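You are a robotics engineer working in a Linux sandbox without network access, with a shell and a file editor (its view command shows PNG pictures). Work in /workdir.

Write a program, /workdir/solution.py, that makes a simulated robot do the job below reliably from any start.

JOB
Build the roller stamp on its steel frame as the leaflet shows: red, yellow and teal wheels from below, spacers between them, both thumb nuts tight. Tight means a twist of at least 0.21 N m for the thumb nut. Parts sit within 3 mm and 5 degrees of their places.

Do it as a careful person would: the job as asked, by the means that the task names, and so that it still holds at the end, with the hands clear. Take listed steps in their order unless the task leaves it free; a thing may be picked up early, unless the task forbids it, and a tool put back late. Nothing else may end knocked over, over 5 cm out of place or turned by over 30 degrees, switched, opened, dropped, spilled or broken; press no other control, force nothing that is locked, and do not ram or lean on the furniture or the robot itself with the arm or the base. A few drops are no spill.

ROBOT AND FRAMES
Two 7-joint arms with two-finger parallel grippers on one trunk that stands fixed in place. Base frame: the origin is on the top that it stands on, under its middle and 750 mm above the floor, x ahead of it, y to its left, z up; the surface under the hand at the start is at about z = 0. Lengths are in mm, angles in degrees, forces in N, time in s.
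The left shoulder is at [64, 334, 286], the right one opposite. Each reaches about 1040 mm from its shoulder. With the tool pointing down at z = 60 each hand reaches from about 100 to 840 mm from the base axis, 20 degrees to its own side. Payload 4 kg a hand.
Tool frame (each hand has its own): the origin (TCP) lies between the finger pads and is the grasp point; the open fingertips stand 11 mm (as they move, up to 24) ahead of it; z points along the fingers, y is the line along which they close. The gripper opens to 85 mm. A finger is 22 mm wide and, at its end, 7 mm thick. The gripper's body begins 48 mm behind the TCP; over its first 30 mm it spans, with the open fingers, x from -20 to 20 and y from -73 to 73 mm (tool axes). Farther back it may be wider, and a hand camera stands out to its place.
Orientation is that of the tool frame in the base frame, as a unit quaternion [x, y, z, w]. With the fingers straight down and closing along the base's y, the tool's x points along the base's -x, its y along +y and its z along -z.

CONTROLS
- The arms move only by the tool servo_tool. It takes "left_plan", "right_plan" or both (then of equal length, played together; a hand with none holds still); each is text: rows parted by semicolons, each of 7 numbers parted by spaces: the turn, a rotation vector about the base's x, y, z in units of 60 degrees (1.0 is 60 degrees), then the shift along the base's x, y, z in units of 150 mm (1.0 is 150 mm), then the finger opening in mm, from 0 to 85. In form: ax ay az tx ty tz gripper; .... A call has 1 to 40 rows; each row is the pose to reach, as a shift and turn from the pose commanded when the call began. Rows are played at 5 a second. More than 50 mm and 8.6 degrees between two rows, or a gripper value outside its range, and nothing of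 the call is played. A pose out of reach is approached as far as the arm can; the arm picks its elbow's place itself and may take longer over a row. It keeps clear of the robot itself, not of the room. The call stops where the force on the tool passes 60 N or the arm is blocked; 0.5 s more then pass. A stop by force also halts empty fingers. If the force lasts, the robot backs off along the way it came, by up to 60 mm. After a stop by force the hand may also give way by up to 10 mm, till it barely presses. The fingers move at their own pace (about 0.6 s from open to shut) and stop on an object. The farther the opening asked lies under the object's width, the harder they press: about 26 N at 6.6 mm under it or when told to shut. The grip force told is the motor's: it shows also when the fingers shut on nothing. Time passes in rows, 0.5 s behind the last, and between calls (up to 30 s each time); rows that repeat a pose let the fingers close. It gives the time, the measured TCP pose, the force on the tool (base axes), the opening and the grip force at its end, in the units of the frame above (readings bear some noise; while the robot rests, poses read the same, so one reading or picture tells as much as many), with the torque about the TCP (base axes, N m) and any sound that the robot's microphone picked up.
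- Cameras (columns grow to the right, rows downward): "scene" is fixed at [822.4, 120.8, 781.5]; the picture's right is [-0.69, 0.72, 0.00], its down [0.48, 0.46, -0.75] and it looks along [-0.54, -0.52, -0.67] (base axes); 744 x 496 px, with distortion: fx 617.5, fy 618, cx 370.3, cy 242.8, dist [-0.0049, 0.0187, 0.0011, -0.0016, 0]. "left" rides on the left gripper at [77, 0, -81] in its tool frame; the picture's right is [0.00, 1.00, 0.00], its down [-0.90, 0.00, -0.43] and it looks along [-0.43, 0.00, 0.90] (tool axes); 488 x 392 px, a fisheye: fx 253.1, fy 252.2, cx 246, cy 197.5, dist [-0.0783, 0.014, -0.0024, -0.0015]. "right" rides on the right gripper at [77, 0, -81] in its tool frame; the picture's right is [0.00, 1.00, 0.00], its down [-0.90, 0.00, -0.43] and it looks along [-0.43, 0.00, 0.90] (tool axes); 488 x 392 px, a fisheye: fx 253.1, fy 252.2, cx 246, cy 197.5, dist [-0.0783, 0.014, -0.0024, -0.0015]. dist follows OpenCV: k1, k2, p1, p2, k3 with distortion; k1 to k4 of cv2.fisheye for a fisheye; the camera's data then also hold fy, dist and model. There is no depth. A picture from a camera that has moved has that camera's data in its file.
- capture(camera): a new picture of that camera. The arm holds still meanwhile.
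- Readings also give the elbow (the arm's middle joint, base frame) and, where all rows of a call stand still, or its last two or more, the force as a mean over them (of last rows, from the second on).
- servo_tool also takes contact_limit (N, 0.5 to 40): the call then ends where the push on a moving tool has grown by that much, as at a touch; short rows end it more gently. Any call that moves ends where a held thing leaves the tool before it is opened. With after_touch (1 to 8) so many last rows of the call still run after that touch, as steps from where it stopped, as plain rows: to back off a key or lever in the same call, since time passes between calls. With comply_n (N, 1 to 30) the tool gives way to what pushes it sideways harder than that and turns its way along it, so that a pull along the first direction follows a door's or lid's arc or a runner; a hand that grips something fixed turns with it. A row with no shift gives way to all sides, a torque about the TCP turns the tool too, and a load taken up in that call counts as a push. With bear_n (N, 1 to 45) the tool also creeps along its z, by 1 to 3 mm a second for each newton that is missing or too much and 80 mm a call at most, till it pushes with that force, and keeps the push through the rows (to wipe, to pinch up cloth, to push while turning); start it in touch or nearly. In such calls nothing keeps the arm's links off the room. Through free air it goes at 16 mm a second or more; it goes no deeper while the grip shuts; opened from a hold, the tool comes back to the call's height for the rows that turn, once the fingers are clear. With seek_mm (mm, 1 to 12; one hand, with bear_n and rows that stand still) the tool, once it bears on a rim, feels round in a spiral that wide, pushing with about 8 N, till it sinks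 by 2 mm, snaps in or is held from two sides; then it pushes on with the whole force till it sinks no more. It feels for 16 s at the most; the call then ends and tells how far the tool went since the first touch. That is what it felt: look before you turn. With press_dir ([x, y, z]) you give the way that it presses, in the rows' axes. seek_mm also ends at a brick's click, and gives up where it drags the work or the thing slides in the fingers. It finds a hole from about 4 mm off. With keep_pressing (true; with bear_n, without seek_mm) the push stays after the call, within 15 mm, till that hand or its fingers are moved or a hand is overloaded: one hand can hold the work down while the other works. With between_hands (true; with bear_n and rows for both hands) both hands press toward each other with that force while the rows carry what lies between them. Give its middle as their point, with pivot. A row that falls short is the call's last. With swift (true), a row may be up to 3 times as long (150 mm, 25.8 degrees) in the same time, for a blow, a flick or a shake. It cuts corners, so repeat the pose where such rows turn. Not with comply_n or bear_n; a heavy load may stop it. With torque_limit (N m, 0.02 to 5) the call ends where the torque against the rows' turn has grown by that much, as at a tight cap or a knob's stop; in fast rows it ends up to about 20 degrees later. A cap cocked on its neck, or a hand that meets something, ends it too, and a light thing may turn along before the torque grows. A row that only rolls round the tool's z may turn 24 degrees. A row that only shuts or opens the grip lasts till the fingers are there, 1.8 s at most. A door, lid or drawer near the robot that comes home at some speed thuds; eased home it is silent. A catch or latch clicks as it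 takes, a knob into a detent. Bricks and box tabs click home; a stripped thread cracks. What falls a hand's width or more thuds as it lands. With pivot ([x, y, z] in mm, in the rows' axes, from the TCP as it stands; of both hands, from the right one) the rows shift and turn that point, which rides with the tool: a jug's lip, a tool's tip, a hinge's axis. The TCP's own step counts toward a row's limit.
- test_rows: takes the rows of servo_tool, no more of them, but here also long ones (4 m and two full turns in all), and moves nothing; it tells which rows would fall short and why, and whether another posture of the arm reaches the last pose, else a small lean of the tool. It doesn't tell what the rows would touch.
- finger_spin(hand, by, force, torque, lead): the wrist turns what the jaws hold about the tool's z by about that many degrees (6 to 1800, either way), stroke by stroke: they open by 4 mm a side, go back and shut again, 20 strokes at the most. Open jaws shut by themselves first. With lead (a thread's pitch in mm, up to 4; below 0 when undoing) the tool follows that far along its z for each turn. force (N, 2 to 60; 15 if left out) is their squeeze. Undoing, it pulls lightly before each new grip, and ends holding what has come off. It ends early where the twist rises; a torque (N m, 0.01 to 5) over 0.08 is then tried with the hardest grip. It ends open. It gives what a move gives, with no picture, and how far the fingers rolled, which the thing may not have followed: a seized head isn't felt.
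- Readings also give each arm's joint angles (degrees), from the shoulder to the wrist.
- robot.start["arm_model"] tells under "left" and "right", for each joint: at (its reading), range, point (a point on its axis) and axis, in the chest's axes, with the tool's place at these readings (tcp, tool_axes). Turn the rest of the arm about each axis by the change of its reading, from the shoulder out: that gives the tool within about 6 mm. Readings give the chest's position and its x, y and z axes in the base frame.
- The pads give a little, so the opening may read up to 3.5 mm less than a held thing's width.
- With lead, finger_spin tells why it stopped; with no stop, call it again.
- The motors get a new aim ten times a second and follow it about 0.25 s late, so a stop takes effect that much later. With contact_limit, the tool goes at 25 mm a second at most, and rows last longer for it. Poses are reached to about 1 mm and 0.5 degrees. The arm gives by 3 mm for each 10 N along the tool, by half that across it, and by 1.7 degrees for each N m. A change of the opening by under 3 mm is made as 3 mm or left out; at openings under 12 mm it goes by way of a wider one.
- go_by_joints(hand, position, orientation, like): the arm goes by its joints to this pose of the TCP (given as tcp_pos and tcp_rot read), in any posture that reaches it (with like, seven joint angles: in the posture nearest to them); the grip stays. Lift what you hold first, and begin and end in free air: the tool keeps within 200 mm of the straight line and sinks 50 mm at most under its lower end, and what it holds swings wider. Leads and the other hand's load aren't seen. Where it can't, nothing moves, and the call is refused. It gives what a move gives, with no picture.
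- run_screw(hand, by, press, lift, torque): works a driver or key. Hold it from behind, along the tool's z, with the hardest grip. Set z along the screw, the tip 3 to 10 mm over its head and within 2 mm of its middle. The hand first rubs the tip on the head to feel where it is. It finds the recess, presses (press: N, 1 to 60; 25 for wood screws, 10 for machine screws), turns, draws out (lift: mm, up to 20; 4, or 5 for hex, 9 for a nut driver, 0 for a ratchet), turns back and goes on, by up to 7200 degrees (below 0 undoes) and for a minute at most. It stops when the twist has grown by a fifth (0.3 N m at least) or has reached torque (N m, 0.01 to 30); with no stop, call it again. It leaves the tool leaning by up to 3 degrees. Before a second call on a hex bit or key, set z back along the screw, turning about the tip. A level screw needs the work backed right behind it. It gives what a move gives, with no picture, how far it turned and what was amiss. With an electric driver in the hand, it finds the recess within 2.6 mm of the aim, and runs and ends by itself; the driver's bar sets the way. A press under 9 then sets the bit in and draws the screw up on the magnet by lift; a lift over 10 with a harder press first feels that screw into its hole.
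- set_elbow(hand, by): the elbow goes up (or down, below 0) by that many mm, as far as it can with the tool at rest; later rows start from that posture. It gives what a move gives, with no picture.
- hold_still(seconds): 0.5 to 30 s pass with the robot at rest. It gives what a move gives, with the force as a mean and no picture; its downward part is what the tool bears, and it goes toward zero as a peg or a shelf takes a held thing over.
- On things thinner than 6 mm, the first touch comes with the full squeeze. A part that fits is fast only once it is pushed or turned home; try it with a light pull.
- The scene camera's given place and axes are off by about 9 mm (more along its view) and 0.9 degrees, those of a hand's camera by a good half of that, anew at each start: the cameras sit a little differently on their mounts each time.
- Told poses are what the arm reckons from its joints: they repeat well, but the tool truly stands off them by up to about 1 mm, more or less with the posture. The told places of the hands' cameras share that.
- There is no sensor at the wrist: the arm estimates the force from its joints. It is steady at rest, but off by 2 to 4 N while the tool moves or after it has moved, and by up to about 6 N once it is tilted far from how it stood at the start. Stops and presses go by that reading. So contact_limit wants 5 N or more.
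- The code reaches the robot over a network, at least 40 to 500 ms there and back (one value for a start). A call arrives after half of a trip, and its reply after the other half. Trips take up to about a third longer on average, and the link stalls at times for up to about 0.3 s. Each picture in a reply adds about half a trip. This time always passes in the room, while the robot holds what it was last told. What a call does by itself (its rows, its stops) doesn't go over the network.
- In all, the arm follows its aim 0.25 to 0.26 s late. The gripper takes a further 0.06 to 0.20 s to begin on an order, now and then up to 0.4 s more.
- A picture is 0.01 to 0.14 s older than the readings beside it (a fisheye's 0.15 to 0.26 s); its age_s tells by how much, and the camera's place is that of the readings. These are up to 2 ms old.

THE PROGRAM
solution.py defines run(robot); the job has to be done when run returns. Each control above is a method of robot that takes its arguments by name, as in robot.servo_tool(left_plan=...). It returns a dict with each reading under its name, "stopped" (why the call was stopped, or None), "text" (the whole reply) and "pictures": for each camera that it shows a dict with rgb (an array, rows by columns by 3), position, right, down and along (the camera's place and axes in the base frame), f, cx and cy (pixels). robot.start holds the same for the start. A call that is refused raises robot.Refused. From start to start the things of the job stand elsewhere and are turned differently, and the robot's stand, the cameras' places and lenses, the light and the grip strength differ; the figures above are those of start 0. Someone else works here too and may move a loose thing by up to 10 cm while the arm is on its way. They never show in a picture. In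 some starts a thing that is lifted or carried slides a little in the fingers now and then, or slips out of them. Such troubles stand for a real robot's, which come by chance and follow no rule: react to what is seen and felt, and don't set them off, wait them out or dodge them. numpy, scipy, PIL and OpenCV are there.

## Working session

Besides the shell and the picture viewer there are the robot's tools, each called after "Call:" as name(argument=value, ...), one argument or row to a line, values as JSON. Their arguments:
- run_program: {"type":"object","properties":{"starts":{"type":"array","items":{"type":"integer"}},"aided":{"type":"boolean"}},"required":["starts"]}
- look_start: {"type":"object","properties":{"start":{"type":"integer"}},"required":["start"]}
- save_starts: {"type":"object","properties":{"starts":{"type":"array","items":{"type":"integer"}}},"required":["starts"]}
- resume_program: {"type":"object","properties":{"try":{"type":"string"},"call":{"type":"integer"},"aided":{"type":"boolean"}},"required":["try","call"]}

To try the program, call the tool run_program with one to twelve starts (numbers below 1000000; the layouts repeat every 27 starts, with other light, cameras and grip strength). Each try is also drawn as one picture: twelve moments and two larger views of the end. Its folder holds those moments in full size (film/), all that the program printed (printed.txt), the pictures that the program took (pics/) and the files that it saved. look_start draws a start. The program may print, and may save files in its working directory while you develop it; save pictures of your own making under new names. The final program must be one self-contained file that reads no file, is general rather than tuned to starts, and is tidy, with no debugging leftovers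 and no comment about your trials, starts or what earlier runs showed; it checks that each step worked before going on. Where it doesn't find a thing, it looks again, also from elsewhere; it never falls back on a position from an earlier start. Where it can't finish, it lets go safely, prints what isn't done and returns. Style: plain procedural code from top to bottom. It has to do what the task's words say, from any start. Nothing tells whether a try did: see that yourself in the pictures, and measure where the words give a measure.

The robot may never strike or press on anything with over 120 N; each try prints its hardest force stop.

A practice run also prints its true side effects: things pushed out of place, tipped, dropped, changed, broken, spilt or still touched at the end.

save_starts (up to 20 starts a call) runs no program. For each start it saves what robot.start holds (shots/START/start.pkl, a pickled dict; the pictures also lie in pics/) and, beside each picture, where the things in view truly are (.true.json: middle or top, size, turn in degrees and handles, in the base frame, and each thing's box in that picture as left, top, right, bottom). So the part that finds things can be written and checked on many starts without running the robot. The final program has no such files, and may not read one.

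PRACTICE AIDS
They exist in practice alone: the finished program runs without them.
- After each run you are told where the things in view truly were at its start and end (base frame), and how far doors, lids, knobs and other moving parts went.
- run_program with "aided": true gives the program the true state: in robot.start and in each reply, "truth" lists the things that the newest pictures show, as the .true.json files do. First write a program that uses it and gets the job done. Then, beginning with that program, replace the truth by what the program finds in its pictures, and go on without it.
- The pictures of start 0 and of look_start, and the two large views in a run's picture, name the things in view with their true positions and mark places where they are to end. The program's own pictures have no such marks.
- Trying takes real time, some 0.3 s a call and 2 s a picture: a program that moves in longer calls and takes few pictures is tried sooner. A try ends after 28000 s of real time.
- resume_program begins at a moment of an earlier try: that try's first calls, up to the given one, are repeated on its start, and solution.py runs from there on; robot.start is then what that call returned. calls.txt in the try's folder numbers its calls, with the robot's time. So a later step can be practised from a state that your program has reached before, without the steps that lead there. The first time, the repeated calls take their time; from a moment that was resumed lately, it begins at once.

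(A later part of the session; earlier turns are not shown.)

```bash
cd /workdir && cat parts/5_move.py parts/6_plan.py
```

```text
# ---------------------------------------------------------------- moving the hands

OVERHEAD = 96.0     # the height from which hands and loads pass over everything on the table
RIG = {}            # the robot and its newest reply
HANDS = {hand: {'opening': 85.0, 'held': None, 'grip': None, 'shunned': []} for hand in SHOULDERS}


class Trouble(Exception):
    """A step went wrong and has to be tried again."""


class Impasse(Exception):
    """A step can't be done."""


def tool_of(hand):
    tool = pose_of(RIG['reply'][hand + '_tcp_pos'])
    tool[:3, :3] = Rotation.from_quat(RIG['reply'][hand + '_tcp_rot']).as_matrix()
    return tool


def width_of(hand):
    return RIG['reply'][hand + '_width']


def down(place, yaw, lean=0.0):
    """A tool pose with the fingers down; leaning raises the camera and points the fingers to its side."""
    return level(*place, yaw) @ pose_of(turn=(0, 180 + lean, 0))


def control(name, **arguments):
    """Runs a control of the robot and gives the reason for which it stopped, if any."""
    try:
        RIG['reply'] = getattr(RIG['robot'], name)(**arguments)
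    except RIG['robot'].Refused as refusal:
        raise Trouble(f'the robot refused a move ({refusal})')
    for hand, state in HANDS.items():
        if state['held'] is not None:
            state['held']['pose'] = tool_of(hand) @ inverse(state['grip'])
    return RIG['reply']['stopped']


def look(hand):
    picture = RIG['robot'].capture(camera=hand)['pictures'][hand]
    RIG['view'] = view_of(picture, hand, tool_of(hand), min(85, max(width_of(hand), 0)))
    return RIG['view']


def plan_of(hand, poses):
    """The rows that take a hand through the poses, as the argument of a control."""
    start, turn, rows = tool_of(hand), np.zeros(3), []
    for pose in poses:
        short = turn_between(start, pose)
        turn = min((short, short - 360 * unit(short)), key=lambda option: np.linalg.norm(option - turn))
        rows.append((*turn / 60, *(pose - start)[:3, 3] / 150, HANDS[hand]['opening']))
    return {hand + '_plan': ';'.join(' '.join(f'{number:.5f}' for number in row) for row in rows)}


def play(hand, poses, **limit):
    """Runs a hand through the poses, and tells whether a touch ended that early where a limit is given."""
    state = HANDS[hand]
    for first in range(0, len(poses), 24):
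        stopped = control('servo_tool', **plan_of(hand, poses[first:first + 24]), **limit)
        if state['held'] is not None and ('left the tool' in (stopped or '') or width_of(hand) < 3):
            state['held'] = None
            raise Trouble('a part slipped out of the fingers')
        if stopped and limit:
            return True
        if stopped:
            raise Trouble(f'the {hand} arm was stopped')
    shift, turn = offset_of(tool_of(hand), poses[-1])
    short = shift > 6 or turn > 4
    if short and not limit:
        state['shunned'].append(poses[-1])
        raise Trouble(f'the {hand} arm fell short of its aim')
    return short


def set_fingers(hand, opening):
    HANDS[hand]['opening'] = opening
    play(hand, [tool_of(hand)])


def glide(hand, goal, step=30.0, **limit):
    """Moves a hand straight to a pose."""
    start = tool_of(hand)
    shift, turn = offset_of(start, goal)
    shares = np.linspace(0, 1, int(max(shift / step, turn / 7)) + 2)[1:]
    poses = [turned(shifted(start, s * (goal - start)[:3, 3]), s * turn_between(start, goal)) for s in shares]
    return play(hand, poses + [goal] * (not limit), **limit)


def settle(hand, goal):
    """Brings a hand onto a pose as closely as the arm can."""
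    for _ in range(3):
        shift, turn = offset_of(tool_of(hand), goal)
        if shift > 0.35 or turn > 0.4:
            glide(hand, goal)


def feel_to(hand, goal, force=7):
    """Moves a hand on gently till it arrives or a second touch halts it; gives the distance that is left."""
    left = offset_of(tool_of(hand), goal)[0]
    while glide(hand, goal, step=5, contact_limit=force):
        before, left = left, offset_of(tool_of(hand), goal)[0]
        if left < 1 or before - left < 3:
            return left
    return 0.0


def forearm_of(bearing, distance, height):
    """The forearm's axes with the elbow up, for a wrist at this place about the shoulder."""
    span = np.hypot(distance, height)
    bend = np.arccos(np.clip((span ** 2 + FOREARM ** 2 - UPPER_ARM ** 2) / (2 * span * FOREARM), -1, 1))
    pitch = 90 + np.degrees(bend - np.arctan2(height, distance))
    return level(*(distance * heading(bearing) + height * UP), bearing) @ pose_of(turn=(0, pitch, 0))


def posture_of(hand, tool):
    """Bearing, distance and height of the wrist about the shoulder, and the wrist's roll, flex and spin."""
    x, y, height = carried(tool, (0, 0, -WRIST)) - SHOULDERS[hand]
    place = np.degrees(np.arctan2(y, x)), np.hypot(x, y), height
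    turn = forearm_of(*place)[:3, :3].T @ tool[:3, :3]
    roll, flex, spin = np.degrees([np.arctan2(turn[1, 2], turn[0, 2]), np.arccos(np.clip(turn[2, 2], -1, 1)),
                                   np.arctan2(turn[2, 1], -turn[2, 0])])
    if abs(roll) > 90:
        roll, flex, spin = wrapped(roll + 180), -flex, spin + 180
    return np.array([*place, roll, flex, spin % 360])


def tool_at(hand, posture):
    roll, flex, spin = posture[3:]
    wrist = shifted(forearm_of(*posture[:3]), SHOULDERS[hand]) @ level(0, 0, 0, roll) @ pose_of(turn=(0, flex, 0))
    return wrist @ level(0, 0, WRIST, spin)


def ease_of(hand, tool):
    """How far a pose is inside the arm's limits: below 0 it is out of reach, and 1 is as good as any."""
    bearing, distance, height, roll, flex, spin = posture_of(hand, tool)
    span, side = np.hypot(distance, height), 1 if hand == 'right' else -1
    inward, across = side * bearing, side * tool[1, 3] - (470 if hand == 'left' else 90)
    ease = min(1, (span - 250) / 25, (726 - span) / 40, (75 - abs(roll)) / 40, (flex - 6) / 8, (110 - flex) / 15,
               (158 - abs(spin - 180)) / 40, (104 - inward) / 15, (125 + inward) / 15, -across / 40)
    if ease <= 0 or any(np.all(np.less(offset_of(tool, pose), (20, 12))) for pose in HANDS[hand]['shunned']):
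        return min(ease, 0)
    obstacles = COLUMNS + RIGHT_ELBOW_ROOM * (hand == 'left')
    return min(ease, (clearance(carried(tool, hand_skin(56)[::3]), obstacles) - 12) / 35)


def strain_of(ease):
    return 1 - ease + 2 * (1 - ease) ** 4


def bulk_of(hand):
    """Points on a hand and on what it holds, in the tool's axes."""
    state = HANDS[hand]
    if state['held'] is None:
        return hand_skin(int(np.clip(width_of(hand), 0, 85)))
    return np.concatenate([hand_skin(int(width_of(hand))), skin_at(state['held'], inverse(state['grip']))])


def aloft(tool, bulk):
    """The pose, raised if need be till these points of the hand pass over everything."""
    return raised(tool, max(0, OVERHEAD - carried(tool, bulk)[:, 2].min()))


def rise(hand):
    goal = aloft(tool_of(hand), bulk_of(hand))
    if offset_of(tool_of(hand), goal)[0] > 2:
        glide(hand, goal, step=20)


def path_to(hand, goal):
    """Poses that lead a raised hand round its shoulder to a goal, or to the free air above it."""
    bulk, poses = bulk_of(hand), [tool_of(hand)]
    start, end = posture_of(hand, poses[0]), posture_of(hand, aloft(goal, bulk))
    spin = 180 + RIG['reply'][hand + '_joint angles'][6] * (1 if hand == 'left' else -1)
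    start[5] = spin + wrapped(start[5] - spin)
    path = [aloft(tool_at(hand, posture), bulk) for posture in np.linspace(start, end, 250)]
    for pose, after in zip(path, path[1:]):
        shift, turn = offset_of(poses[-1], after)
        if shift > 38 or turn > 7:
            poses.append(pose)
    return poses[1:] + path[-1:]


def swing(hand, goal):
    rise(hand)
    poses = path_to(hand, goal)
    play(hand, poses + poses[-1:] * 2)


def within_reach(hand, tool, bulk):
    """Asks the robot whether it can get to this pose and raise the bulk from there; if not, the pose is shunned."""
    poses = path_to(hand, tool)[::-2][::-1] + [tool, aloft(tool, bulk)]
    try:
        reached = 'fall short' not in RIG['robot'].test_rows(**plan_of(hand, poses))['text']
    except RIG['robot'].Refused:
        return True
    if not reached:
        HANDS[hand]['shunned'].append(tool)
    return reached


def other_than(hand):
    return 'left' if hand == 'right' else 'right'


def rest_pose(hand):
    return down((400, 400, 250), 170) if hand == 'left' else down((250, -730, 260), 100)


def unwind(hand):
    """Takes an empty hand to its place of rest by the joints if its elbow has wandered round."""
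    high, goal = raised(aloft(tool_of(hand), bulk_of(hand)), 90), rest_pose(hand)
    if abs(RIG['reply'][hand + '_joint angles'][2]) < 50 or ease_of(hand, high) <= 0:
        return
    bearing, *_, flex, spin = posture_of(hand, goal)
    side = 1 if hand == 'right' else -1
    with suppress(Trouble):
        glide(hand, high)
        control('go_by_joints', hand=hand, position=goal[:3, 3].tolist(),
                orientation=Rotation.from_matrix(goal[:3, :3]).as_quat().tolist(),
                like=[side * bearing, 20, 0, 90, 0, flex, side * (180 - spin)])


def park(hand):
    rise(hand)
    unwind(hand)
    if offset_of(tool_of(hand), rest_pose(hand))[0] > 20:
        swing(hand, rest_pose(hand))


def make_ready(hand, opening):
    """Gives one hand the table to itself, raised and with its fingers at this opening."""
    park(other_than(hand))
    rise(hand)
    unwind(hand)
    set_fingers(hand, opening)


# ---------------------------------------------------------------- looking over the table

TOUR = {'left': [((240, -110), 0, 320), ((230, -130), 90, 280), ((210, -130), 180, 320), ((240, -300), 170, 260)],
        'right': [((240, -620), 0, 320), ((240, -620), 90, 280), ((220, -620), 180, 320), ((270, -350), 180, 260),
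                  ((270, -350), 90, 300)]}


def over(point, yaw, height):
    """The tool's pose from which its camera looks down on a point from this height."""
    return down(np.array([*point[:2], height - 81]) + (76 - 0.14 * height) * heading(yaw), yaw)


def views_from(hand, tools):
    make_ready(hand, 85)
    views = []
    for tool in tools:
        swing(hand, tool)
        views.append(look(hand))
    return views


def survey(round_number=0):
    """Looks over the whole bench with both hands, each round from other sides, and takes stock."""
    views = []
    for hand, stops in TOUR.items():
        tools = [over(point, yaw + 35 * round_number, height - 25 * round_number) for point, yaw, height in stops]
        views += views_from(hand, [tool for tool in tools if ease_of(hand, tool) > 0])
    if len(BOARDS) < 2:
        find_boards(views)
    take_stock(views)
    calibrate(BOARDS + [thing for thing in THINGS if thing.get('flat')], views, (4, 3, 3, 2, 2, 1.3, 1.3))


def look_around(point):
    """Looks at a place from three sides and takes stock there."""
    sides = [over(point, yaw, 235) for yaw in range(0, 360, 15)]
    options = {hand: [tool for tool in sides if ease_of(hand, tool) > 0.4] for hand in HANDS}
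    hand = max(('right', 'left'), key=lambda hand: min(len(options[hand]), 9))
    tools = sorted(options[hand], key=lambda tool: posture_of(hand, tool)[5])
    if len(tools) < 3 or len(BOARDS) < 2:
        return survey()
    take_stock(views_from(hand, [tools[int(share * len(tools))] for share in (0.15, 0.5, 0.85)]))


# ---------------------------------------------------------------- choosing grips and places

def pinches(width, room, places, yaws=(0,), leans=(0, 10, -10, 20, -20, 30, -30, 40, 55, -35, -45), turn=(0, 0, 0)):
    """Grips on upright lines of a part turned so; a place gives the line and the height of the pads' lowest corner."""
    grips = []
    for rank, place in enumerate(places):
        for yaw, lean in grid(yaws, leans):
            side = 1 if lean >= 0 else -1
            corner = level(*place, yaw) @ pose_of((side * 11 * (1 - abs(lean) / 80), 0, 0), (0, 180 + lean, 0))
            grips.append({'pose': inverse(pose_of(turn=turn)) @ corner @ pose_of((side * 11, 0, -finger_reach(width))),
                          'width': width, 'opening': width + room, 'cost': 0.4 * rank + max(lean / 25, -lean / 15)})
    return grips


def ring_pinches(width, thickness, height):
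    """Grips across a ring that lies flat or stands on its edge, and on the faces of one that stands."""
    return pinches(width, 18, [(0, 0, height)]) + pinches(width, 18, [(0, 0, -8)], (90, 270), MILD, ON_ITS_SIDE) \
        + pinches(thickness, 18, [(0, 0, max(-6, width / 2 - 20))], (0, 180), MILD, ON_ITS_SIDE)


MILD = (0, 15, -15, 30, -30)
GRIPS = {
    **{colour + ' wheel': ring_pinches(52, 12, -4.5) for colour in ('red', 'yellow', 'teal')},
    'spacer': ring_pinches(24, 9, -3),
    'ink roller': pinches(28, 18, [(0, 0, 6.5)]) + pinches(28, 18, [(0, 0, -9)], (90,), MILD, ON_ITS_SIDE),
    'thumb nut': ring_pinches(29, 14, -5) + pinches(29, 18, [(0, 0, -5.5)], turn=UPSIDE_DOWN),
    'cheek plate': pinches(48, 20, [(0, 0, -10), (18, 0, -10), (0, 0, -1.7)], (0, 180), MILD),
    'handle': pinches(28, 20, [(12, 0, 6.5)], (0, 180), MILD)
    + pinches(64, 12, [(0, 0, 11.5)], (90, 270), (55, -35, -45))
    + pinches(54, 14, [(10, 0, -2), (10, 0, 4)], (0, 180), MILD, ON_ITS_SIDE),
    'frame': pinches(8, 18, [(PIN, 0, 44), (PIN, 0, 54)], range(0, 360, 30), MILD),
}
HOLDS = pinches(26, 28, [(123, 0, 18)], leans=(65, 58))     # on the built-in handle, in the frame's axes
WORKROOM = [box((37, 0, 45), (135, 58, 45))]        # what has to be free around the frame, in its axes


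def room_at(tool, opening, solids):
    """The gap between a hand at this pose and the solids; below 0 also if it meets the table or a board."""
    points = carried(tool, hand_skin(int(opening)))
    low = points[points[:, 2] < OVERHEAD]
    on_board = np.any([covers(board['pose'], low, 2) for board in BOARDS] + [np.zeros(len(low), bool)], 0)
    if np.any(low[:, 2] < 0.7 + BOARD_TOP * on_board):
        return -1.0
    return clearance(low, solids)


def loaded(grip, part):
    """Points on a hand and on a part in this grip, in the tool's axes."""
    return np.concatenate([hand_skin(grip['width']), skin_at(part, inverse(grip['pose']))])


def ease_with(hand, grip, part, tool):
    """The arm's ease at this pose and with the part lifted from there; the fingers have to point down enough."""
    ease = ease_of(hand, tool) if tool[2, 2] < -0.45 else 0
    return min(ease, ease_of(hand, aloft(tool, loaded(grip, part)))) if ease > 0 else 0


def cost_to_pick(hand, grip, part, pose, ignored=()):
    """What speaks against taking a part that lies at this pose with this grip; infinite if it can't be done."""
    tool = pose @ grip['pose']
    ease, others = ease_with(hand, grip, part, tool), solids_of(*all_but(part, *ignored))
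    if ease <= 0 or room_at(tool, grip['width'], others) < 2:
        return np.inf
    own = placed(form_of(part)['solids'], pose)
    room = min(room_at(tool, grip['opening'], others), room_at(raised(tool, 15), grip['opening'], others),
               4 * room_at(tool, grip['opening'], own))
    return np.inf if room < 3 else strain_of(ease) + max(0, 1 - room / 14) + max(0, -tool[2, 0]) * 2


def release_height(tool, width, part, most):
    """How far above its place a part has to be let go for the hand to stay clear, or None if that is too far."""
    others = solids_of(*all_but(part))
    for height in (0, 1, 2, 4, 6, 9, 12, 15):
        if height <= most and all(room_at(raised(tool, height + up), width + wider, others) > 2.2
                                  for up, wider in ((0, 10), (0, 0), (15, 10))):
            return height
    return None


def cost_to_place(hand, grip, part, pose, most):
    """What speaks against setting a part at this pose with this grip, from so high above it at the most."""
    tool = pose @ grip['pose']
    ease = ease_with(hand, grip, part, tool)
    height = release_height(tool, grip['width'], part, most) if ease > 0 else None
    if height is None:
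        return np.inf
    room = room_at(raised(tool, height + 6), grip['width'] + 10, solids_of(*all_but(part)))
    return strain_of(ease) + height / 20 + max(0, 1 - room / 8) + max(0, -tool[2, 0]) * 2


def cheapest(cost_of, pose, part):
    """The lowest cost among the poses in which a part looks as it does at this one, and that pose."""
    return min(((cost_of(pose @ twin), pose @ twin) for twin in form_of(part)['twins']), key=lambda pair: pair[0])


def ways_to_pick(part, pose, ignored=()):
    """Yields each hand and grip that can take a part at this pose, the simplest grips first."""
    for grip in sorted(GRIPS[part['kind']], key=lambda grip: grip['cost']):
        for hand in ('right', 'left'):
            cost, start = cheapest(lambda twin: cost_to_pick(hand, grip, part, twin, ignored), pose, part)
            if cost < np.inf:
                yield {'hand': hand, 'grip': grip, 'start': start, 'cost': grip['cost'] + cost}


def best_move(part, picks, goal, most):
    """Of the ways to pick a part, the best that can also set it at the goal, or None."""
    best = {'cost': np.inf}
    for pick in picks:
        if pick['grip']['cost'] + 0.5 >= best['cost']:
            break
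        if pick['cost'] < best['cost']:
            cost, end = cheapest(lambda twin: cost_to_place(pick['hand'], pick['grip'], part, twin, most), goal, part)
            best = min(best, dict(pick, goal=end, cost=pick['cost'] + cost), key=lambda move: move['cost'])
    return best if best['cost'] < np.inf else None


def workroom():
    return placed(WORKROOM, RIG['site']) if 'site' in RIG else []


def free_spots(part, way):
    """Poses in which a part rests in this way on free, even ground, the roomiest and nearest first."""
    shape, spots = form_of(part), []
    solids = solids_of(*all_but(part)) + workroom() + COLUMNS
    yaws = [0] if shape['round'] and way is shape['rests'][0] else range(0, 360, 30)
    for x, y, yaw in grid(np.arange(150, 370, 24), np.arange(-760, 40, 24), yaws):
        pose = level(x, y, 0, yaw) @ way['pose']
        skin = carried(pose, shape['skin'][::3])
        on_board = any(covers(board['pose'], skin, -5).all() for board in BOARDS)
        even = on_board or not any(covers(board['pose'], skin, 8).any() for board in BOARDS)
        if even and np.all(skin[:, :2] < BENCH[1] - (30, 40)):
            room = clearance(skin + on_board * BOARD_TOP * UP, solids)
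            if room > 16:
                cramped = max(0, 290 - np.hypot(*(pose[:2, 3] - SHOULDERS['right'][:2])))
                cost = apart(pose, part['pose']) / 8 - min(room, 50) + abs(x - 270) / 6 + cramped / 2
                spots.append((cost, raised(pose, on_board * BOARD_TOP)))
    return [pose for _, pose in sorted(spots, key=lambda spot: spot[0])]


def move_home(part, pose, seat):
    """The best move of a part from this pose onto its post, with a grip that is sure enough for that; or None."""
    picks = takewhile(lambda pick: pick['grip']['cost'] <= 2, ways_to_pick(part, pose))
    return best_move(part, picks, seat, 15)


def move_to_spot(part, picks, spots, count, onward=lambda spot: {'cost': 0}):
    """The best of the first so many moves to one of the spots, together with the move onward from there; or None."""
    moves = []
    for spot in spots if picks else ():
        move = best_move(part, picks, spot, 1)
        after = move and onward(spot)
        if after:
            moves.append(dict(move, cost=move['cost'] + after['cost'] + 0.02 * len(moves)))
        if len(moves) == count:
            break
    return min(moves, key=lambda move: move['cost'], default=None)


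def move_aside(part, picks, seat=None):
    """A move that stands a part on a free spot from which it gets to its seat, or lays it where it can be stood up."""
    standing, *lying = (free_spots(part, way)[:150] for way in form_of(part)['rests'][:2])

    def home_from(spot):
        return move_home(part, spot, seat) if seat is not None else {'cost': 0}

    def upright_from(spot):
        return move_to_spot(part, list(ways_to_pick(part, spot)), standing[:40], 10)

    moves = [move_to_spot(part, picks, standing, 16, home_from)]
    if lying and (moves[0] is None or moves[0]['cost'] > 5.5):
        moves.append(move_to_spot(part, picks, lying[0], 12, upright_from))
    return min(filter(None, moves), key=lambda move: move['cost'], default=None)


def in_the_way(site):
    room = placed(WORKROOM, site)
    return [thing for thing in all_but(*known('frame'), *known('rails')) if clearance(skin_at(thing), room) < 0]


def choose_site():
    """Where to build: on the bare table in reach of both hands, with few things to clear away."""
    options = []
    for x, y, yaw in grid(np.arange(325, 366, 10), np.arange(-420, -279, 7), np.arange(60, 121, 10)):
        site = level(x, y, 0, yaw)
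        base = carried(site, grid(np.linspace(-72, 72, 9), (-24, 24), (0,)))
        axle = down(carried(site, (AXLE, 0, 30)), 180)
        if ease_of('right', axle) > 0.35 and not any(covers(board['pose'], base, 9).any() for board in BOARDS):
            blockers = sum(30 if thing['kind'] in GRIPS else 500 for thing in in_the_way(site))
            options.append((blockers + abs(x - 325) + abs(y + 340) / 2 + abs(yaw - 90) * 1.2, len(options), site))
    if not options:
        raise Trouble('there is no room to build')
    return min(options)[2]
```

```bash
cd /workdir && cat parts/7_job.py; cat dev/tail.py
```

```text
# ---------------------------------------------------------------- taking and placing parts

def let_go(hand):
    HANDS[hand]['held'] = None
    set_fingers(hand, min(85, width_of(hand) + 12))


def close_on(part, move):
    """Grips a part as planned; tells False if the plan doesn't hold, as when the part has been moved."""
    hand, grip = move['hand'], move['grip']
    make_ready(hand, grip['opening'])
    if not all(within_reach(hand, move[end] @ grip['pose'], loaded(grip, part)) for end in ('start', 'goal')):
        return False
    part['pose'] = move['start']
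    swing(hand, part['pose'] @ grip['pose'])
    lowest = carried(part['pose'] @ grip['pose'], hand_skin(grip['opening']))[:, 2].min()
    for height in (skin_at(part)[:, 2].max() + 9 - lowest, 0):
        views = [look(hand)]
        if not follow(part, views):
            HANDS[hand]['shunned'].append(part['pose'] @ grip['pose'])
            raise Trouble(f"the {part['kind']} is not to be seen where it was")
        shift, turn = offset_of(part['pose'], move['start'])
        if shift > 5 or turn > 5 or notice_moves(part, views):
            return False
        tool = part['pose'] @ grip['pose']
        settle(hand, raised(tool, tool_of(hand)[2, 3] - tool[2, 3]))
        if feel_to(hand, raised(tool, height), 8) > 2:
            raise Trouble(f"the hand met something on its way to the {part['kind']}")
    set_fingers(hand, 0)
    if abs(width_of(hand) - grip['width'] + 1) > 3:
        raise Trouble(f"the fingers missed the {part['kind']}")
    return True


def take(part, move):
    """Grips a part, sees how it sits between the fingers while it still rests, and lifts it."""
    hand = move['hand']
    if not close_on(part, move):
        return False
    fit([part], [look(hand)], FLAT, (6, 4, 2.5, 1.3))
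    tool = tool_of(hand)
    HANDS[hand].update(held=part, grip=inverse(part['pose']) @ tool)
    try:
        rise(hand)
    except Trouble:
        HANDS[hand]['shunned'].append(tool)
        if HANDS[hand]['held'] is not None:
            feel_to(hand, tool)
            let_go(hand)
        raise
    return True


def measure_grip(hand, view):
    """Checks how the held part sits between the fingers, where it may have slid; tells whether it was seen."""
    part, tool = HANDS[hand]['held'], tool_of(hand)
    axes = tool[:3, :3]
    firm = fitted(part, [view], (6, 1, 0, 0, 0, 0), (4, 2.5, 1.3), axes=axes)
    if offset_of(firm['pose'], part['pose'])[0] < 1.4 and firm['match'] > 0.6 * part['match']:
        HANDS[hand]['grip'] = inverse((firm['pose'] + part['pose']) / 2) @ tool
        return True
    pads = tool @ pose_of((0, 0, finger_reach(width_of(hand)) - 6))
    in_pads = inverse(pads) @ part['pose']

    def refit(trial, reaches):
        trial = fitted(trial, [view], (6, 0, 6, 0, 9, 0), reaches, (part,), axes)
        slide = offset_of(trial['pose'] @ inverse(in_pads), raised(pads, -3))[0]
        return dict(trial, quality=trial['quality'] * np.interp(slide, (6, 14), (1, 0)))

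    poses = [raised(pads @ pose_of((x, 0, 0), (0, pitch, 0)) @ in_pads, -drop)
             for x, drop, pitch in grid((-2, 2), (0, 4, 8), (-20, -10, 0, 10, 20))]
    slid = refit(best_of([refit(dict(part, pose=pose), (5, 3)) for pose in poses]), (3, 2, 1.3))
    seen = slid if slid['quality'] > 1.2 * firm['quality'] else firm
    if seen['quality'] > 0.7 * SURE:
        part.update(seen)
        HANDS[hand]['grip'] = inverse(seen['pose']) @ tool
    return seen['quality'] > 0.7 * SURE


def put_down(hand, goal):
    """Sets the held part on the table or a board."""
    part = HANDS[hand]['held']
    swing(hand, goal @ HANDS[hand]['grip'])
    measure_grip(hand, look(hand))
    tool = goal @ HANDS[hand]['grip']
    swing(hand, tool)
    feel_to(hand, raised(tool, -1), 14)
    let_go(hand)
    part.update(pose=goal, flat=True)
    views = [look(hand)]
    rise(hand)
    if not follow(part, views + [look(hand)]):
        raise Trouble(f"the {part['kind']} did not stay where it was put")


def lookouts(hand, tool, frame):
    """Two poses near the given one, well apart, that show much of the frame and keep the load off the table's edge."""
    bulk, here, options = bulk_of(hand), tool_of(hand), []
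    for angle, distance in grid(np.arange(0, 360, 30), (35, 55)):
        pose = aloft(shifted(tool, distance * heading(angle)), bulk)
        if ease_of(hand, pose) > 0:
            view = dict(RIG['view'], told=pose @ inverse(here) @ RIG['view']['told'])
            load = placed(form_of(HANDS[hand]['held'])['solids'], pose @ inverse(HANDS[hand]['grip']))
            points = visible_edges(view, frame, load)[0]
            steep = unit(camera_of(view)[:3, 3] - points)[:, 2]
            safety = min(1, 1 - distance * heading(angle)[0] / 80)
            options.append((safety * np.sum(steep ** 2 * (1 + points[:, 2] / 20)), len(options), pose))
    poses = [pose for _, _, pose in sorted(options, reverse=True)] or [tool]
    return [pose for pose in poses if apart(pose, poses[0]) > 55][:1] + poses[:1]


def work_down(hand, goal):
    """Leads a held part down its post, and wiggles it where it catches on the step below the thread."""
    for _ in range(3):
        if tool_of(hand)[2, 3] > goal[2, 3] + 1:
            glide(hand, goal, step=5, contact_limit=12)
        if tool_of(hand)[2, 3] < goal[2, 3] + 1.3:
            return
        pressing = raised(goal, max(0, tool_of(hand)[2, 3] - goal[2, 3] - 2.5))
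        ring = [turned(shifted(pressing, nudge), nudge[1] * UP) for nudge in circle(1.7, count=8)]
        play(hand, [pressing] + ring + ring[:1] + [pressing] * 2)


def thread_on(hand, step, twin, spread):
    """Brings the held part over its post and down it as far as the hand may go; tells whether it went on."""
    part, frame = HANDS[hand]['held'], known('frame')[0]
    views, seen = [], False
    for pose in lookouts(hand, seat_of(step) @ twin @ HANDS[hand]['grip'], frame):
        swing(hand, pose)
        view = look(hand)
        seen |= measure_grip(hand, view)
        views.append(masked(view, solids_of(part)))
    if not seen or not follow(frame, views, (part,)):
        raise Trouble(f'the {step[0]} or the frame is not to be seen')
    notice_moves(frame, views, (part,))
    seat = seat_of(step) @ twin
    tool = seat @ HANDS[hand]['grip']
    height = release_height(tool, width_of(hand), part, 15)
    if height is None or ease_of(hand, tool) < -0.2:
        raise Trouble(f'the {step[0]} sits badly in the fingers')
    travel = step[3] - skin_at(part, seat)[:, 2].min()
    swing(hand, tool)
    for nudge in [0 * UP, *circle(spread, count=6)]:
        entry = shifted(tool, nudge + travel * UP)
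        settle(hand, raised(entry, 4))
        glide(hand, raised(entry, -min(10, travel - height)), step=2, contact_limit=5)
        if entry[2, 3] - tool_of(hand)[2, 3] > min(6, travel - height - 2):
            work_down(hand, shifted(tool, nudge + height * UP))
            return True
    return False


def mount(part, move, step):
    """Puts a held part on its post and looks where it has come to rest."""
    hand, frame = move['hand'], known('frame')[0]
    twin = inverse(seat_of(step)) @ move['goal']
    if not any(thread_on(hand, step, twin, spread) for spread in (1.6, 1.1, 2.4)):
        raise Trouble(f'the {step[0]} does not go onto its post')
    let_go(hand)
    part.update(pose=seat_of(step), flat=True)
    views = [look(hand)]
    rise(hand)
    views.append(look(hand))
    if not (follow(frame, views) and follow(part, views)):
        raise Trouble(f'the {step[0]} is not to be seen on its post')


def look_for(kinds):
    """Surveys the bench, from other sides each time, while something of these kinds is missing."""
    for round_number in range(3):
        if set(kinds) & set(missing()):
            survey(round_number)
    return True


def find(kind):
    if not known(kind):
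        look_for([kind])
    if not known(kind):
        raise Impasse(f'there is no {kind} to be seen')
    return known(kind)


def set_aside(part, final=None):
    """Stands a part on a free spot, or else first clears away a part that hinders taking it."""
    move = move_aside(part, list(ways_to_pick(part, part['pose'])), final)
    if move is not None:
        if take(part, move):
            put_down(move['hand'], move['goal'])
        return
    for other in sorted(neighbours(part), key=lambda other: apart(other['pose'], part['pose'])):
        if other['kind'] in GRIPS and other['kind'] != 'frame' and any(ways_to_pick(part, part['pose'], (other,))):
            move = move_aside(other, list(ways_to_pick(other, other['pose'])))
            if move is not None and take(other, move):
                return put_down(move['hand'], move['goal'])
    raise Trouble(f"no hand can take the {part['kind']}")


def empty_hands():
    """Sets down or lets go what the hands hold, and raises them."""
    for hand in ('right', 'left'):
        state, part = HANDS[hand], HANDS[hand]['held']
        if part is not None:
            rise(hand)
            grip = {'pose': state['grip'], 'width': int(width_of(hand)), 'cost': 0}
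            move = move_aside(part, [{'hand': hand, 'grip': grip, 'cost': 0}])
            put_down(hand, move['goal'] if move else free_spots(part, form_of(part)['rests'][0])[0])
        elif state['opening'] == 0:
            let_go(hand)
        rise(hand)


def recover():
    """Empties the hands and looks at the place where the work went wrong."""
    place = min((tool_of(hand)[:3, 3] for hand in HANDS), key=lambda point: point[2])
    empty_hands()
    look_around(place)


def work_at(task, *arguments):
    """Repeats a task till it tells that it is done, recovering from what goes wrong."""
    upset, patience = False, 40
    while patience > 0:
        patience -= 1
        try:
            if upset:
                recover()
            upset = False
            if task(*arguments):
                return
        except Trouble as trouble:
            print('Trying again:', trouble)
            upset, patience = True, patience - 2
    raise Impasse('it keeps going wrong')


# ---------------------------------------------------------------- the job

def prepare_site():
    """Clears room in reach of both hands and stands the frame there."""
    frame = find('frame')[0]
    RIG['site'] = site = choose_site()
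    for blocker in in_the_way(site):
        if blocker['kind'] in GRIPS:
            step = next(step for step in STEPS if step[0] == blocker['kind'])
            set_aside(blocker, site @ pose_of((step[1], 0, step[2])))
            return False
    shift, turn = offset_of(frame['pose'], site)
    if shift < 12 and turn < 8:
        return True
    picks = list(ways_to_pick(frame, frame['pose']))
    for share in (1, 0.6):
        move = best_move(frame, picks, turned(site, (1 - share) * turn_between(site, frame['pose'])), 1)
        if move is not None:
            if take(frame, move):
                put_down(move['hand'], move['goal'])
            return False
    raise Trouble('no hand can move the frame')


def seated(part, step):
    local = inverse(seat_of(step)) @ part['pose']
    square = tilt_of(local) < 4 if form_of(part)['round'] else tilt_of(local) < 1.8 and abs(yaw_of(local)) < 4
    return square and np.hypot(*local[:2, 3]) < 2.5 and -6 < local[2, 3] < 3


def add_part(step):
    """Brings the step's part onto the frame, by way of a free spot where one grip can't do it."""
    find('frame')
    part = min(find(step[0]), key=lambda part: apart(part['pose'], seat_of(step)))
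    if seated(part, step):
        forget(part)
        BUILT.append(list(step))
        FORMS['frame'] = assembly_form(BUILT)
        return True
    move = move_home(part, part['pose'], seat_of(step)) if part['flat'] else None
    if move is None:
        set_aside(part, seat_of(step))
    elif take(part, move):
        mount(part, move, step)
    return False


def see_nut(step, views):
    """Measures where a nut is on its post."""
    if not follow(known('frame')[0], views):
        raise Trouble('the stamp is not where it was')
    FORMS['frame'] = assembly_form([other for other in BUILT if other is not step])
    nut = on_post((*step[:2], NUT_HOME, step[3]), views)
    if nut['quality'] >= SURE:
        step[2] = nut['pose'][2, 3]
    FORMS['frame'] = assembly_form(BUILT)
    if nut['quality'] < SURE:
        raise Trouble('a thumb nut is not to be seen on its post')
    return nut['pose'][:3, 3]


def screw_down(step):
    """Spins a nut with the right hand till it is down on the cheek plate and has taken the twist."""
    grip, views = GRIPS['thumb nut'][0], []
    unwind('right')
    set_fingers('right', grip['opening'])
    for _ in range(8):
        bearing = posture_of('right', down(seat_of(step)[:3, 3], 0))[0]
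        swing('right', level(*seat_of(step)[:3, 3], bearing + 312) @ raised(grip['pose'], 15))
        place = see_nut(step, views + [look('right')])
        tool = level(*place[:2], max(step[2], NUT_HOME) + 1, bearing + 312) @ grip['pose']
        settle('right', raised(tool, 18))
        if feel_to('right', tool, 8) > 2:
            raise Trouble('the hand met something on its way to a thumb nut')
        settle('right', tool)
        stopped = control('finger_spin', hand='right', by=1800, lead=PITCH, torque=TWIST)
        HANDS['right']['opening'] = width_of('right')
        set_fingers('right', grip['opening'])
        views = [look('right')]
        rise('right')
        if 'torque asked for' in (stopped or ''):
            see_nut(step, views + [look('right')])
            if step[2] < NUT_HOME + 1.5:
                return
    raise Trouble('a thumb nut does not come tight')


def tighten_nuts():
    """Holds the stamp by its handle with the left hand and tightens both nuts, then each of them once more."""
    frame = find('frame')[0]
    others = solids_of(*all_but(frame))
    holds = [grip for grip in HOLDS if room_at(frame['pose'] @ grip['pose'], grip['opening'], others) > 3]
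    if not holds:
        raise Trouble('the left hand has no room to hold the handle')
    if not close_on(frame, {'hand': 'left', 'grip': holds[0], 'start': frame['pose'], 'goal': frame['pose']}):
        return False
    for step in BUILT[-2:] * 2:
        screw_down(step)
    park('right')
    set_fingers('left', holds[0]['opening'])
    park('left')
    return True


def withdraw():
    """Sets down what the hands hold and takes them away from the work."""
    try:
        empty_hands()
        for hand in HANDS:
            park(hand)
    except Trouble as trouble:
        print('The hands could not be taken away:', trouble)


def run(robot):
    RIG.update(robot=robot, reply=robot.start)
    to_do = [('find the parts', look_for, KIT), ('stand the frame in reach of both hands', prepare_site),
             *[('put on the ' + step[0], add_part, step) for step in STEPS], ('tighten the thumb nuts', tighten_nuts)]
    try:
        while to_do:
            work_at(*to_do[0][1:])
            to_do.pop(0)
        print('The roller stamp is built and both thumb nuts are tight.')
    except Impasse as impasse:
        print(f'Giving up, as {impasse}. Not done:', ', '.join(task[0] for task in to_do))
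    withdraw()


# ======== development only
import time as _time, pickle as _pickle
_log = open('log.txt', 'w'); _T0 = _time.time(); _TRUTH = {}
np.set_printoptions(suppress=True, linewidth=220, precision=1)
_print = print
def log(*a):
    _log.write('%4d %5.0f ' % (_N[0], RIG['reply']['time_s']) + ' '.join(str(x) for x in a) + '\n'); _log.flush()
def print(*a):
    _print(*a); log('PRINT', *a)
_N = [0]
_TRUE={'frame':'roller frame','red wheel':'red pattern','yellow wheel':'yellow pattern','teal wheel':'teal pattern','blue wheel':'blue pattern','spacer':'spacer','ink roller':'ink roller','handle':'roller handle','cheek plate':'cheek plate','thumb nut':'thumb nut','board':' board','rails':'zzz'}
def _err(item):
    c = carried(item['pose'], {'frame': (0, 0, 39), 'handle': (39, 0, 0)}.get(item['kind'], (0, 0, 0)))
    ts = [t for t in _TRUTH.get('now', []) if _TRUE[item['kind']] in t['name'] and 'centre' in t]
    if not ts: return ''
    t = min(ts, key=lambda t: np.linalg.norm(c - t['centre'])); e = c - t['centre']
    dy = wrapped(yaw_of(item['pose']) - t.get('yaw', 0)) if item['kind'] in ('frame', 'handle', 'cheek plate') else 0
    return 'ERR %s dyaw %.1f tilt %.0f/%s' % (e.round(1), dy, tilt_of(item['pose']), t.get('tilt'))
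def _d(item):
    return '%s %s yaw %.1f tilt %.1f q %.2f m %.2f n %d %s' % (item['kind'], item['pose'][:3, 3].round(1), yaw_of(item['pose']), tilt_of(item['pose']), item.get('quality', 0), item.get('match', 0), item.get('shown', 0), '' if item.get('flat') else 'LEANS')
class _Spy:
    def __init__(self, robot): self._r = robot; self.start = robot.start; self.Refused = robot.Refused
    def __getattr__(self, name):
        def call(**kw):
            r = getattr(self._r, name)(**kw); _N[0] += 1
            if name == 'capture':
                if 'truth' in r: _TRUTH['now'] = r['truth']
            elif name != 'test_rows':
                h = kw.get('hand') or ('left' if 'left_plan' in kw else 'right')
                extra = [l for l in r['text'].split('\n') if not l.startswith(('left_', 'right_', 'chest', 'time_s', 'left joints', 'right joints', 'stopped'))]
                if r['stopped'] or extra or name != 'servo_tool' or _VERBOSE:
                    log('   .', name, h, {k: v for k, v in kw.items() if 'plan' not in k and k != 'hand'}, r[h + '_tcp_pos'], 'F', r[h + '_force'], 'w', r[h + '_width'], 'Q', np.round(r[h + '_joint angles']).astype(int).tolist(), (r['stopped'] or '')[:90].replace('the force on the tool changed', 'touch'), ' | '.join(extra)[:200])
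            return r
        return call
_VERBOSE = False
def _wrap(name, before=None, after=None):
    f = globals()[name]
    def g(*a, **k):
        if before: before(*a, **k)
        t = _time.process_time(); r = f(*a, **k); t = _time.process_time() - t
        if after: after(r, *a, **k)
        if t > 8: log('   slow', name, round(t))
        return r
    globals()[name] = g
def _mv(m):
    if not m: return None
    return '%s cost %.2f grip %.2f w %d pick %s place %s at %s' % (m['hand'], m['cost'], m['grip']['cost'], m['grip']['width'], posture_of(m['hand'], m['start'] @ m['grip']['pose']).round(0) if 'start' in m else '', posture_of(m['hand'], m['goal'] @ m['grip']['pose']).round(0), m['goal'][:3, 3].round(0))
_wrap('follow', after=lambda r, t, v, *a: log('  follow', r, len(v), _d(t), _err(t)))
_wrap('take', before=lambda p, m: log('TAKE', p['kind'], _mv(m)), after=lambda r, p, m: log('  took', r, width_of(m['hand']), (inverse(HANDS[m['hand']]['grip'])[:3, 3] - inverse(m['grip']['pose'])[:3, 3]).round(1) if r else ''))
_wrap('measure_grip', before=lambda h, v: _TRUTH.update(grip=HANDS[h]['grip']), after=lambda r, h, v: log('  grip', r, (inverse(HANDS[h]['grip'])[:3, 3] - inverse(_TRUTH['grip'])[:3, 3]).round(1), turn_between(inverse(_TRUTH['grip']), inverse(HANDS[h]['grip'])).round(1), _err(HANDS[h]['held'])))
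_wrap('thread_on', after=lambda r, h, s, t, *a: log('  thread', r, HANDS[h]['held']['pose'][:3, 3].round(1), 'seat', seat_of(s)[:3, 3].round(1)))
_wrap('put_down', before=lambda h, g: log('PUT', h, g[:3, 3].round(0), round(yaw_of(g))))
_wrap('survey', after=lambda r, *a: (log('SURVEY missing', missing(), [round(float(b['match']), 2) for b in BOARDS], [np.r_[MOUNTS[h][:3, 3], turn_between(np.eye(4), MOUNTS[h])].round(1).tolist() for h in MOUNTS]), [log('     ', _d(t)) for t in THINGS if t['kind'] != 'rails' and (t['quality'] < 0.52 or not t['flat'])]))
_wrap('look_around', before=lambda p: log('AROUND', np.round(p)), after=lambda r, p: log('  missing', missing()))
_wrap('choose_site', after=lambda r: log('SITE', r[:3, 3], round(yaw_of(r))))
_wrap('within_reach', after=lambda r, h, t, b: r or log('  UNREACHABLE', h, t[:3, 3].round(), posture_of(h, t).round()))
_wrap('see_nut', after=lambda r, s, v: log('  nut', s[1], r.round(1), 'post', seat_of(s)[:2, 3].round(1), _err({'kind': 'thumb nut', 'pose': pose_of(r)})))
def _firm(h, v):
    p = HANDS[h]['held']; f = fitted(p, [v], (6, 1, 0, 0, 0, 0), (4, 2.5, 1.3), axes=tool_of(h)[:3, :3]); log('  firm %.2f m %.2f / %.2f' % (offset_of(f['pose'], p['pose'])[0], f['match'], p['match']))
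_wrap('measure_grip', before=_firm)
_wrap('notice_moves', after=lambda r, p, v, *a: r and log('  NOTICED', [(t['kind'], _err(t)) for t in neighbours(p) if t['kind'] != 'rails']))
_wrap('work_down', before=lambda h, g: _TRUTH.update(n=_N[0]), after=lambda r, h, g: log('  worked', _N[0] - _TRUTH['n'], round(tool_of(h)[2, 3] - g[2, 3], 1)))
_wrap('move_aside'); _wrap('best_move')
def _save(tag):
    _pickle.dump(dict(THINGS=THINGS, BOARDS=BOARDS, BUILT=BUILT, MOUNTS=MOUNTS, HANDS=HANDS, frame=FORMS['frame'], site=RIG.get('site'), reply={k: v for k, v in RIG['reply'].items() if k != 'pictures'}), open('state_%03d.pkl' % _N[0], 'wb'))
_wrap('work_at', before=lambda t, *a: (log('==== WORK', t.__name__, str(a)[:40]), _save(t.__name__)))
_wrap('look', after=lambda r, h: _save('look'))
_run = run
def run(robot):
    try:
        if '_RESUME' in globals():
            import base64, zlib
            s = _pickle.loads(zlib.decompress(base64.b64decode(_RESUME)))
            THINGS[:] = s['THINGS']; BOARDS[:] = s['BOARDS']; BUILT[:] = s['BUILT']; MOUNTS.update(s['MOUNTS']); HANDS.update(s['HANDS']); FORMS['frame'] = assembly_form(BUILT); _N[0] = _CALL
            if s['site'] is not None: RIG['site'] = s['site']
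            w = work_at; skip = [(2 + len(BUILT)) if s['site'] is not None else 1]
            def later(*a):
                skip[0] -= 1
                if skip[0] < 0: w(*a)
            globals()['work_at'] = later
        _run(_Spy(robot))
    except Exception:
        import traceback; log(traceback.format_exc()); _print(traceback.format_exc()[-300:])
    log('END real', round(_time.time() - _T0), 'cpu', round(_time.process_time()))
```

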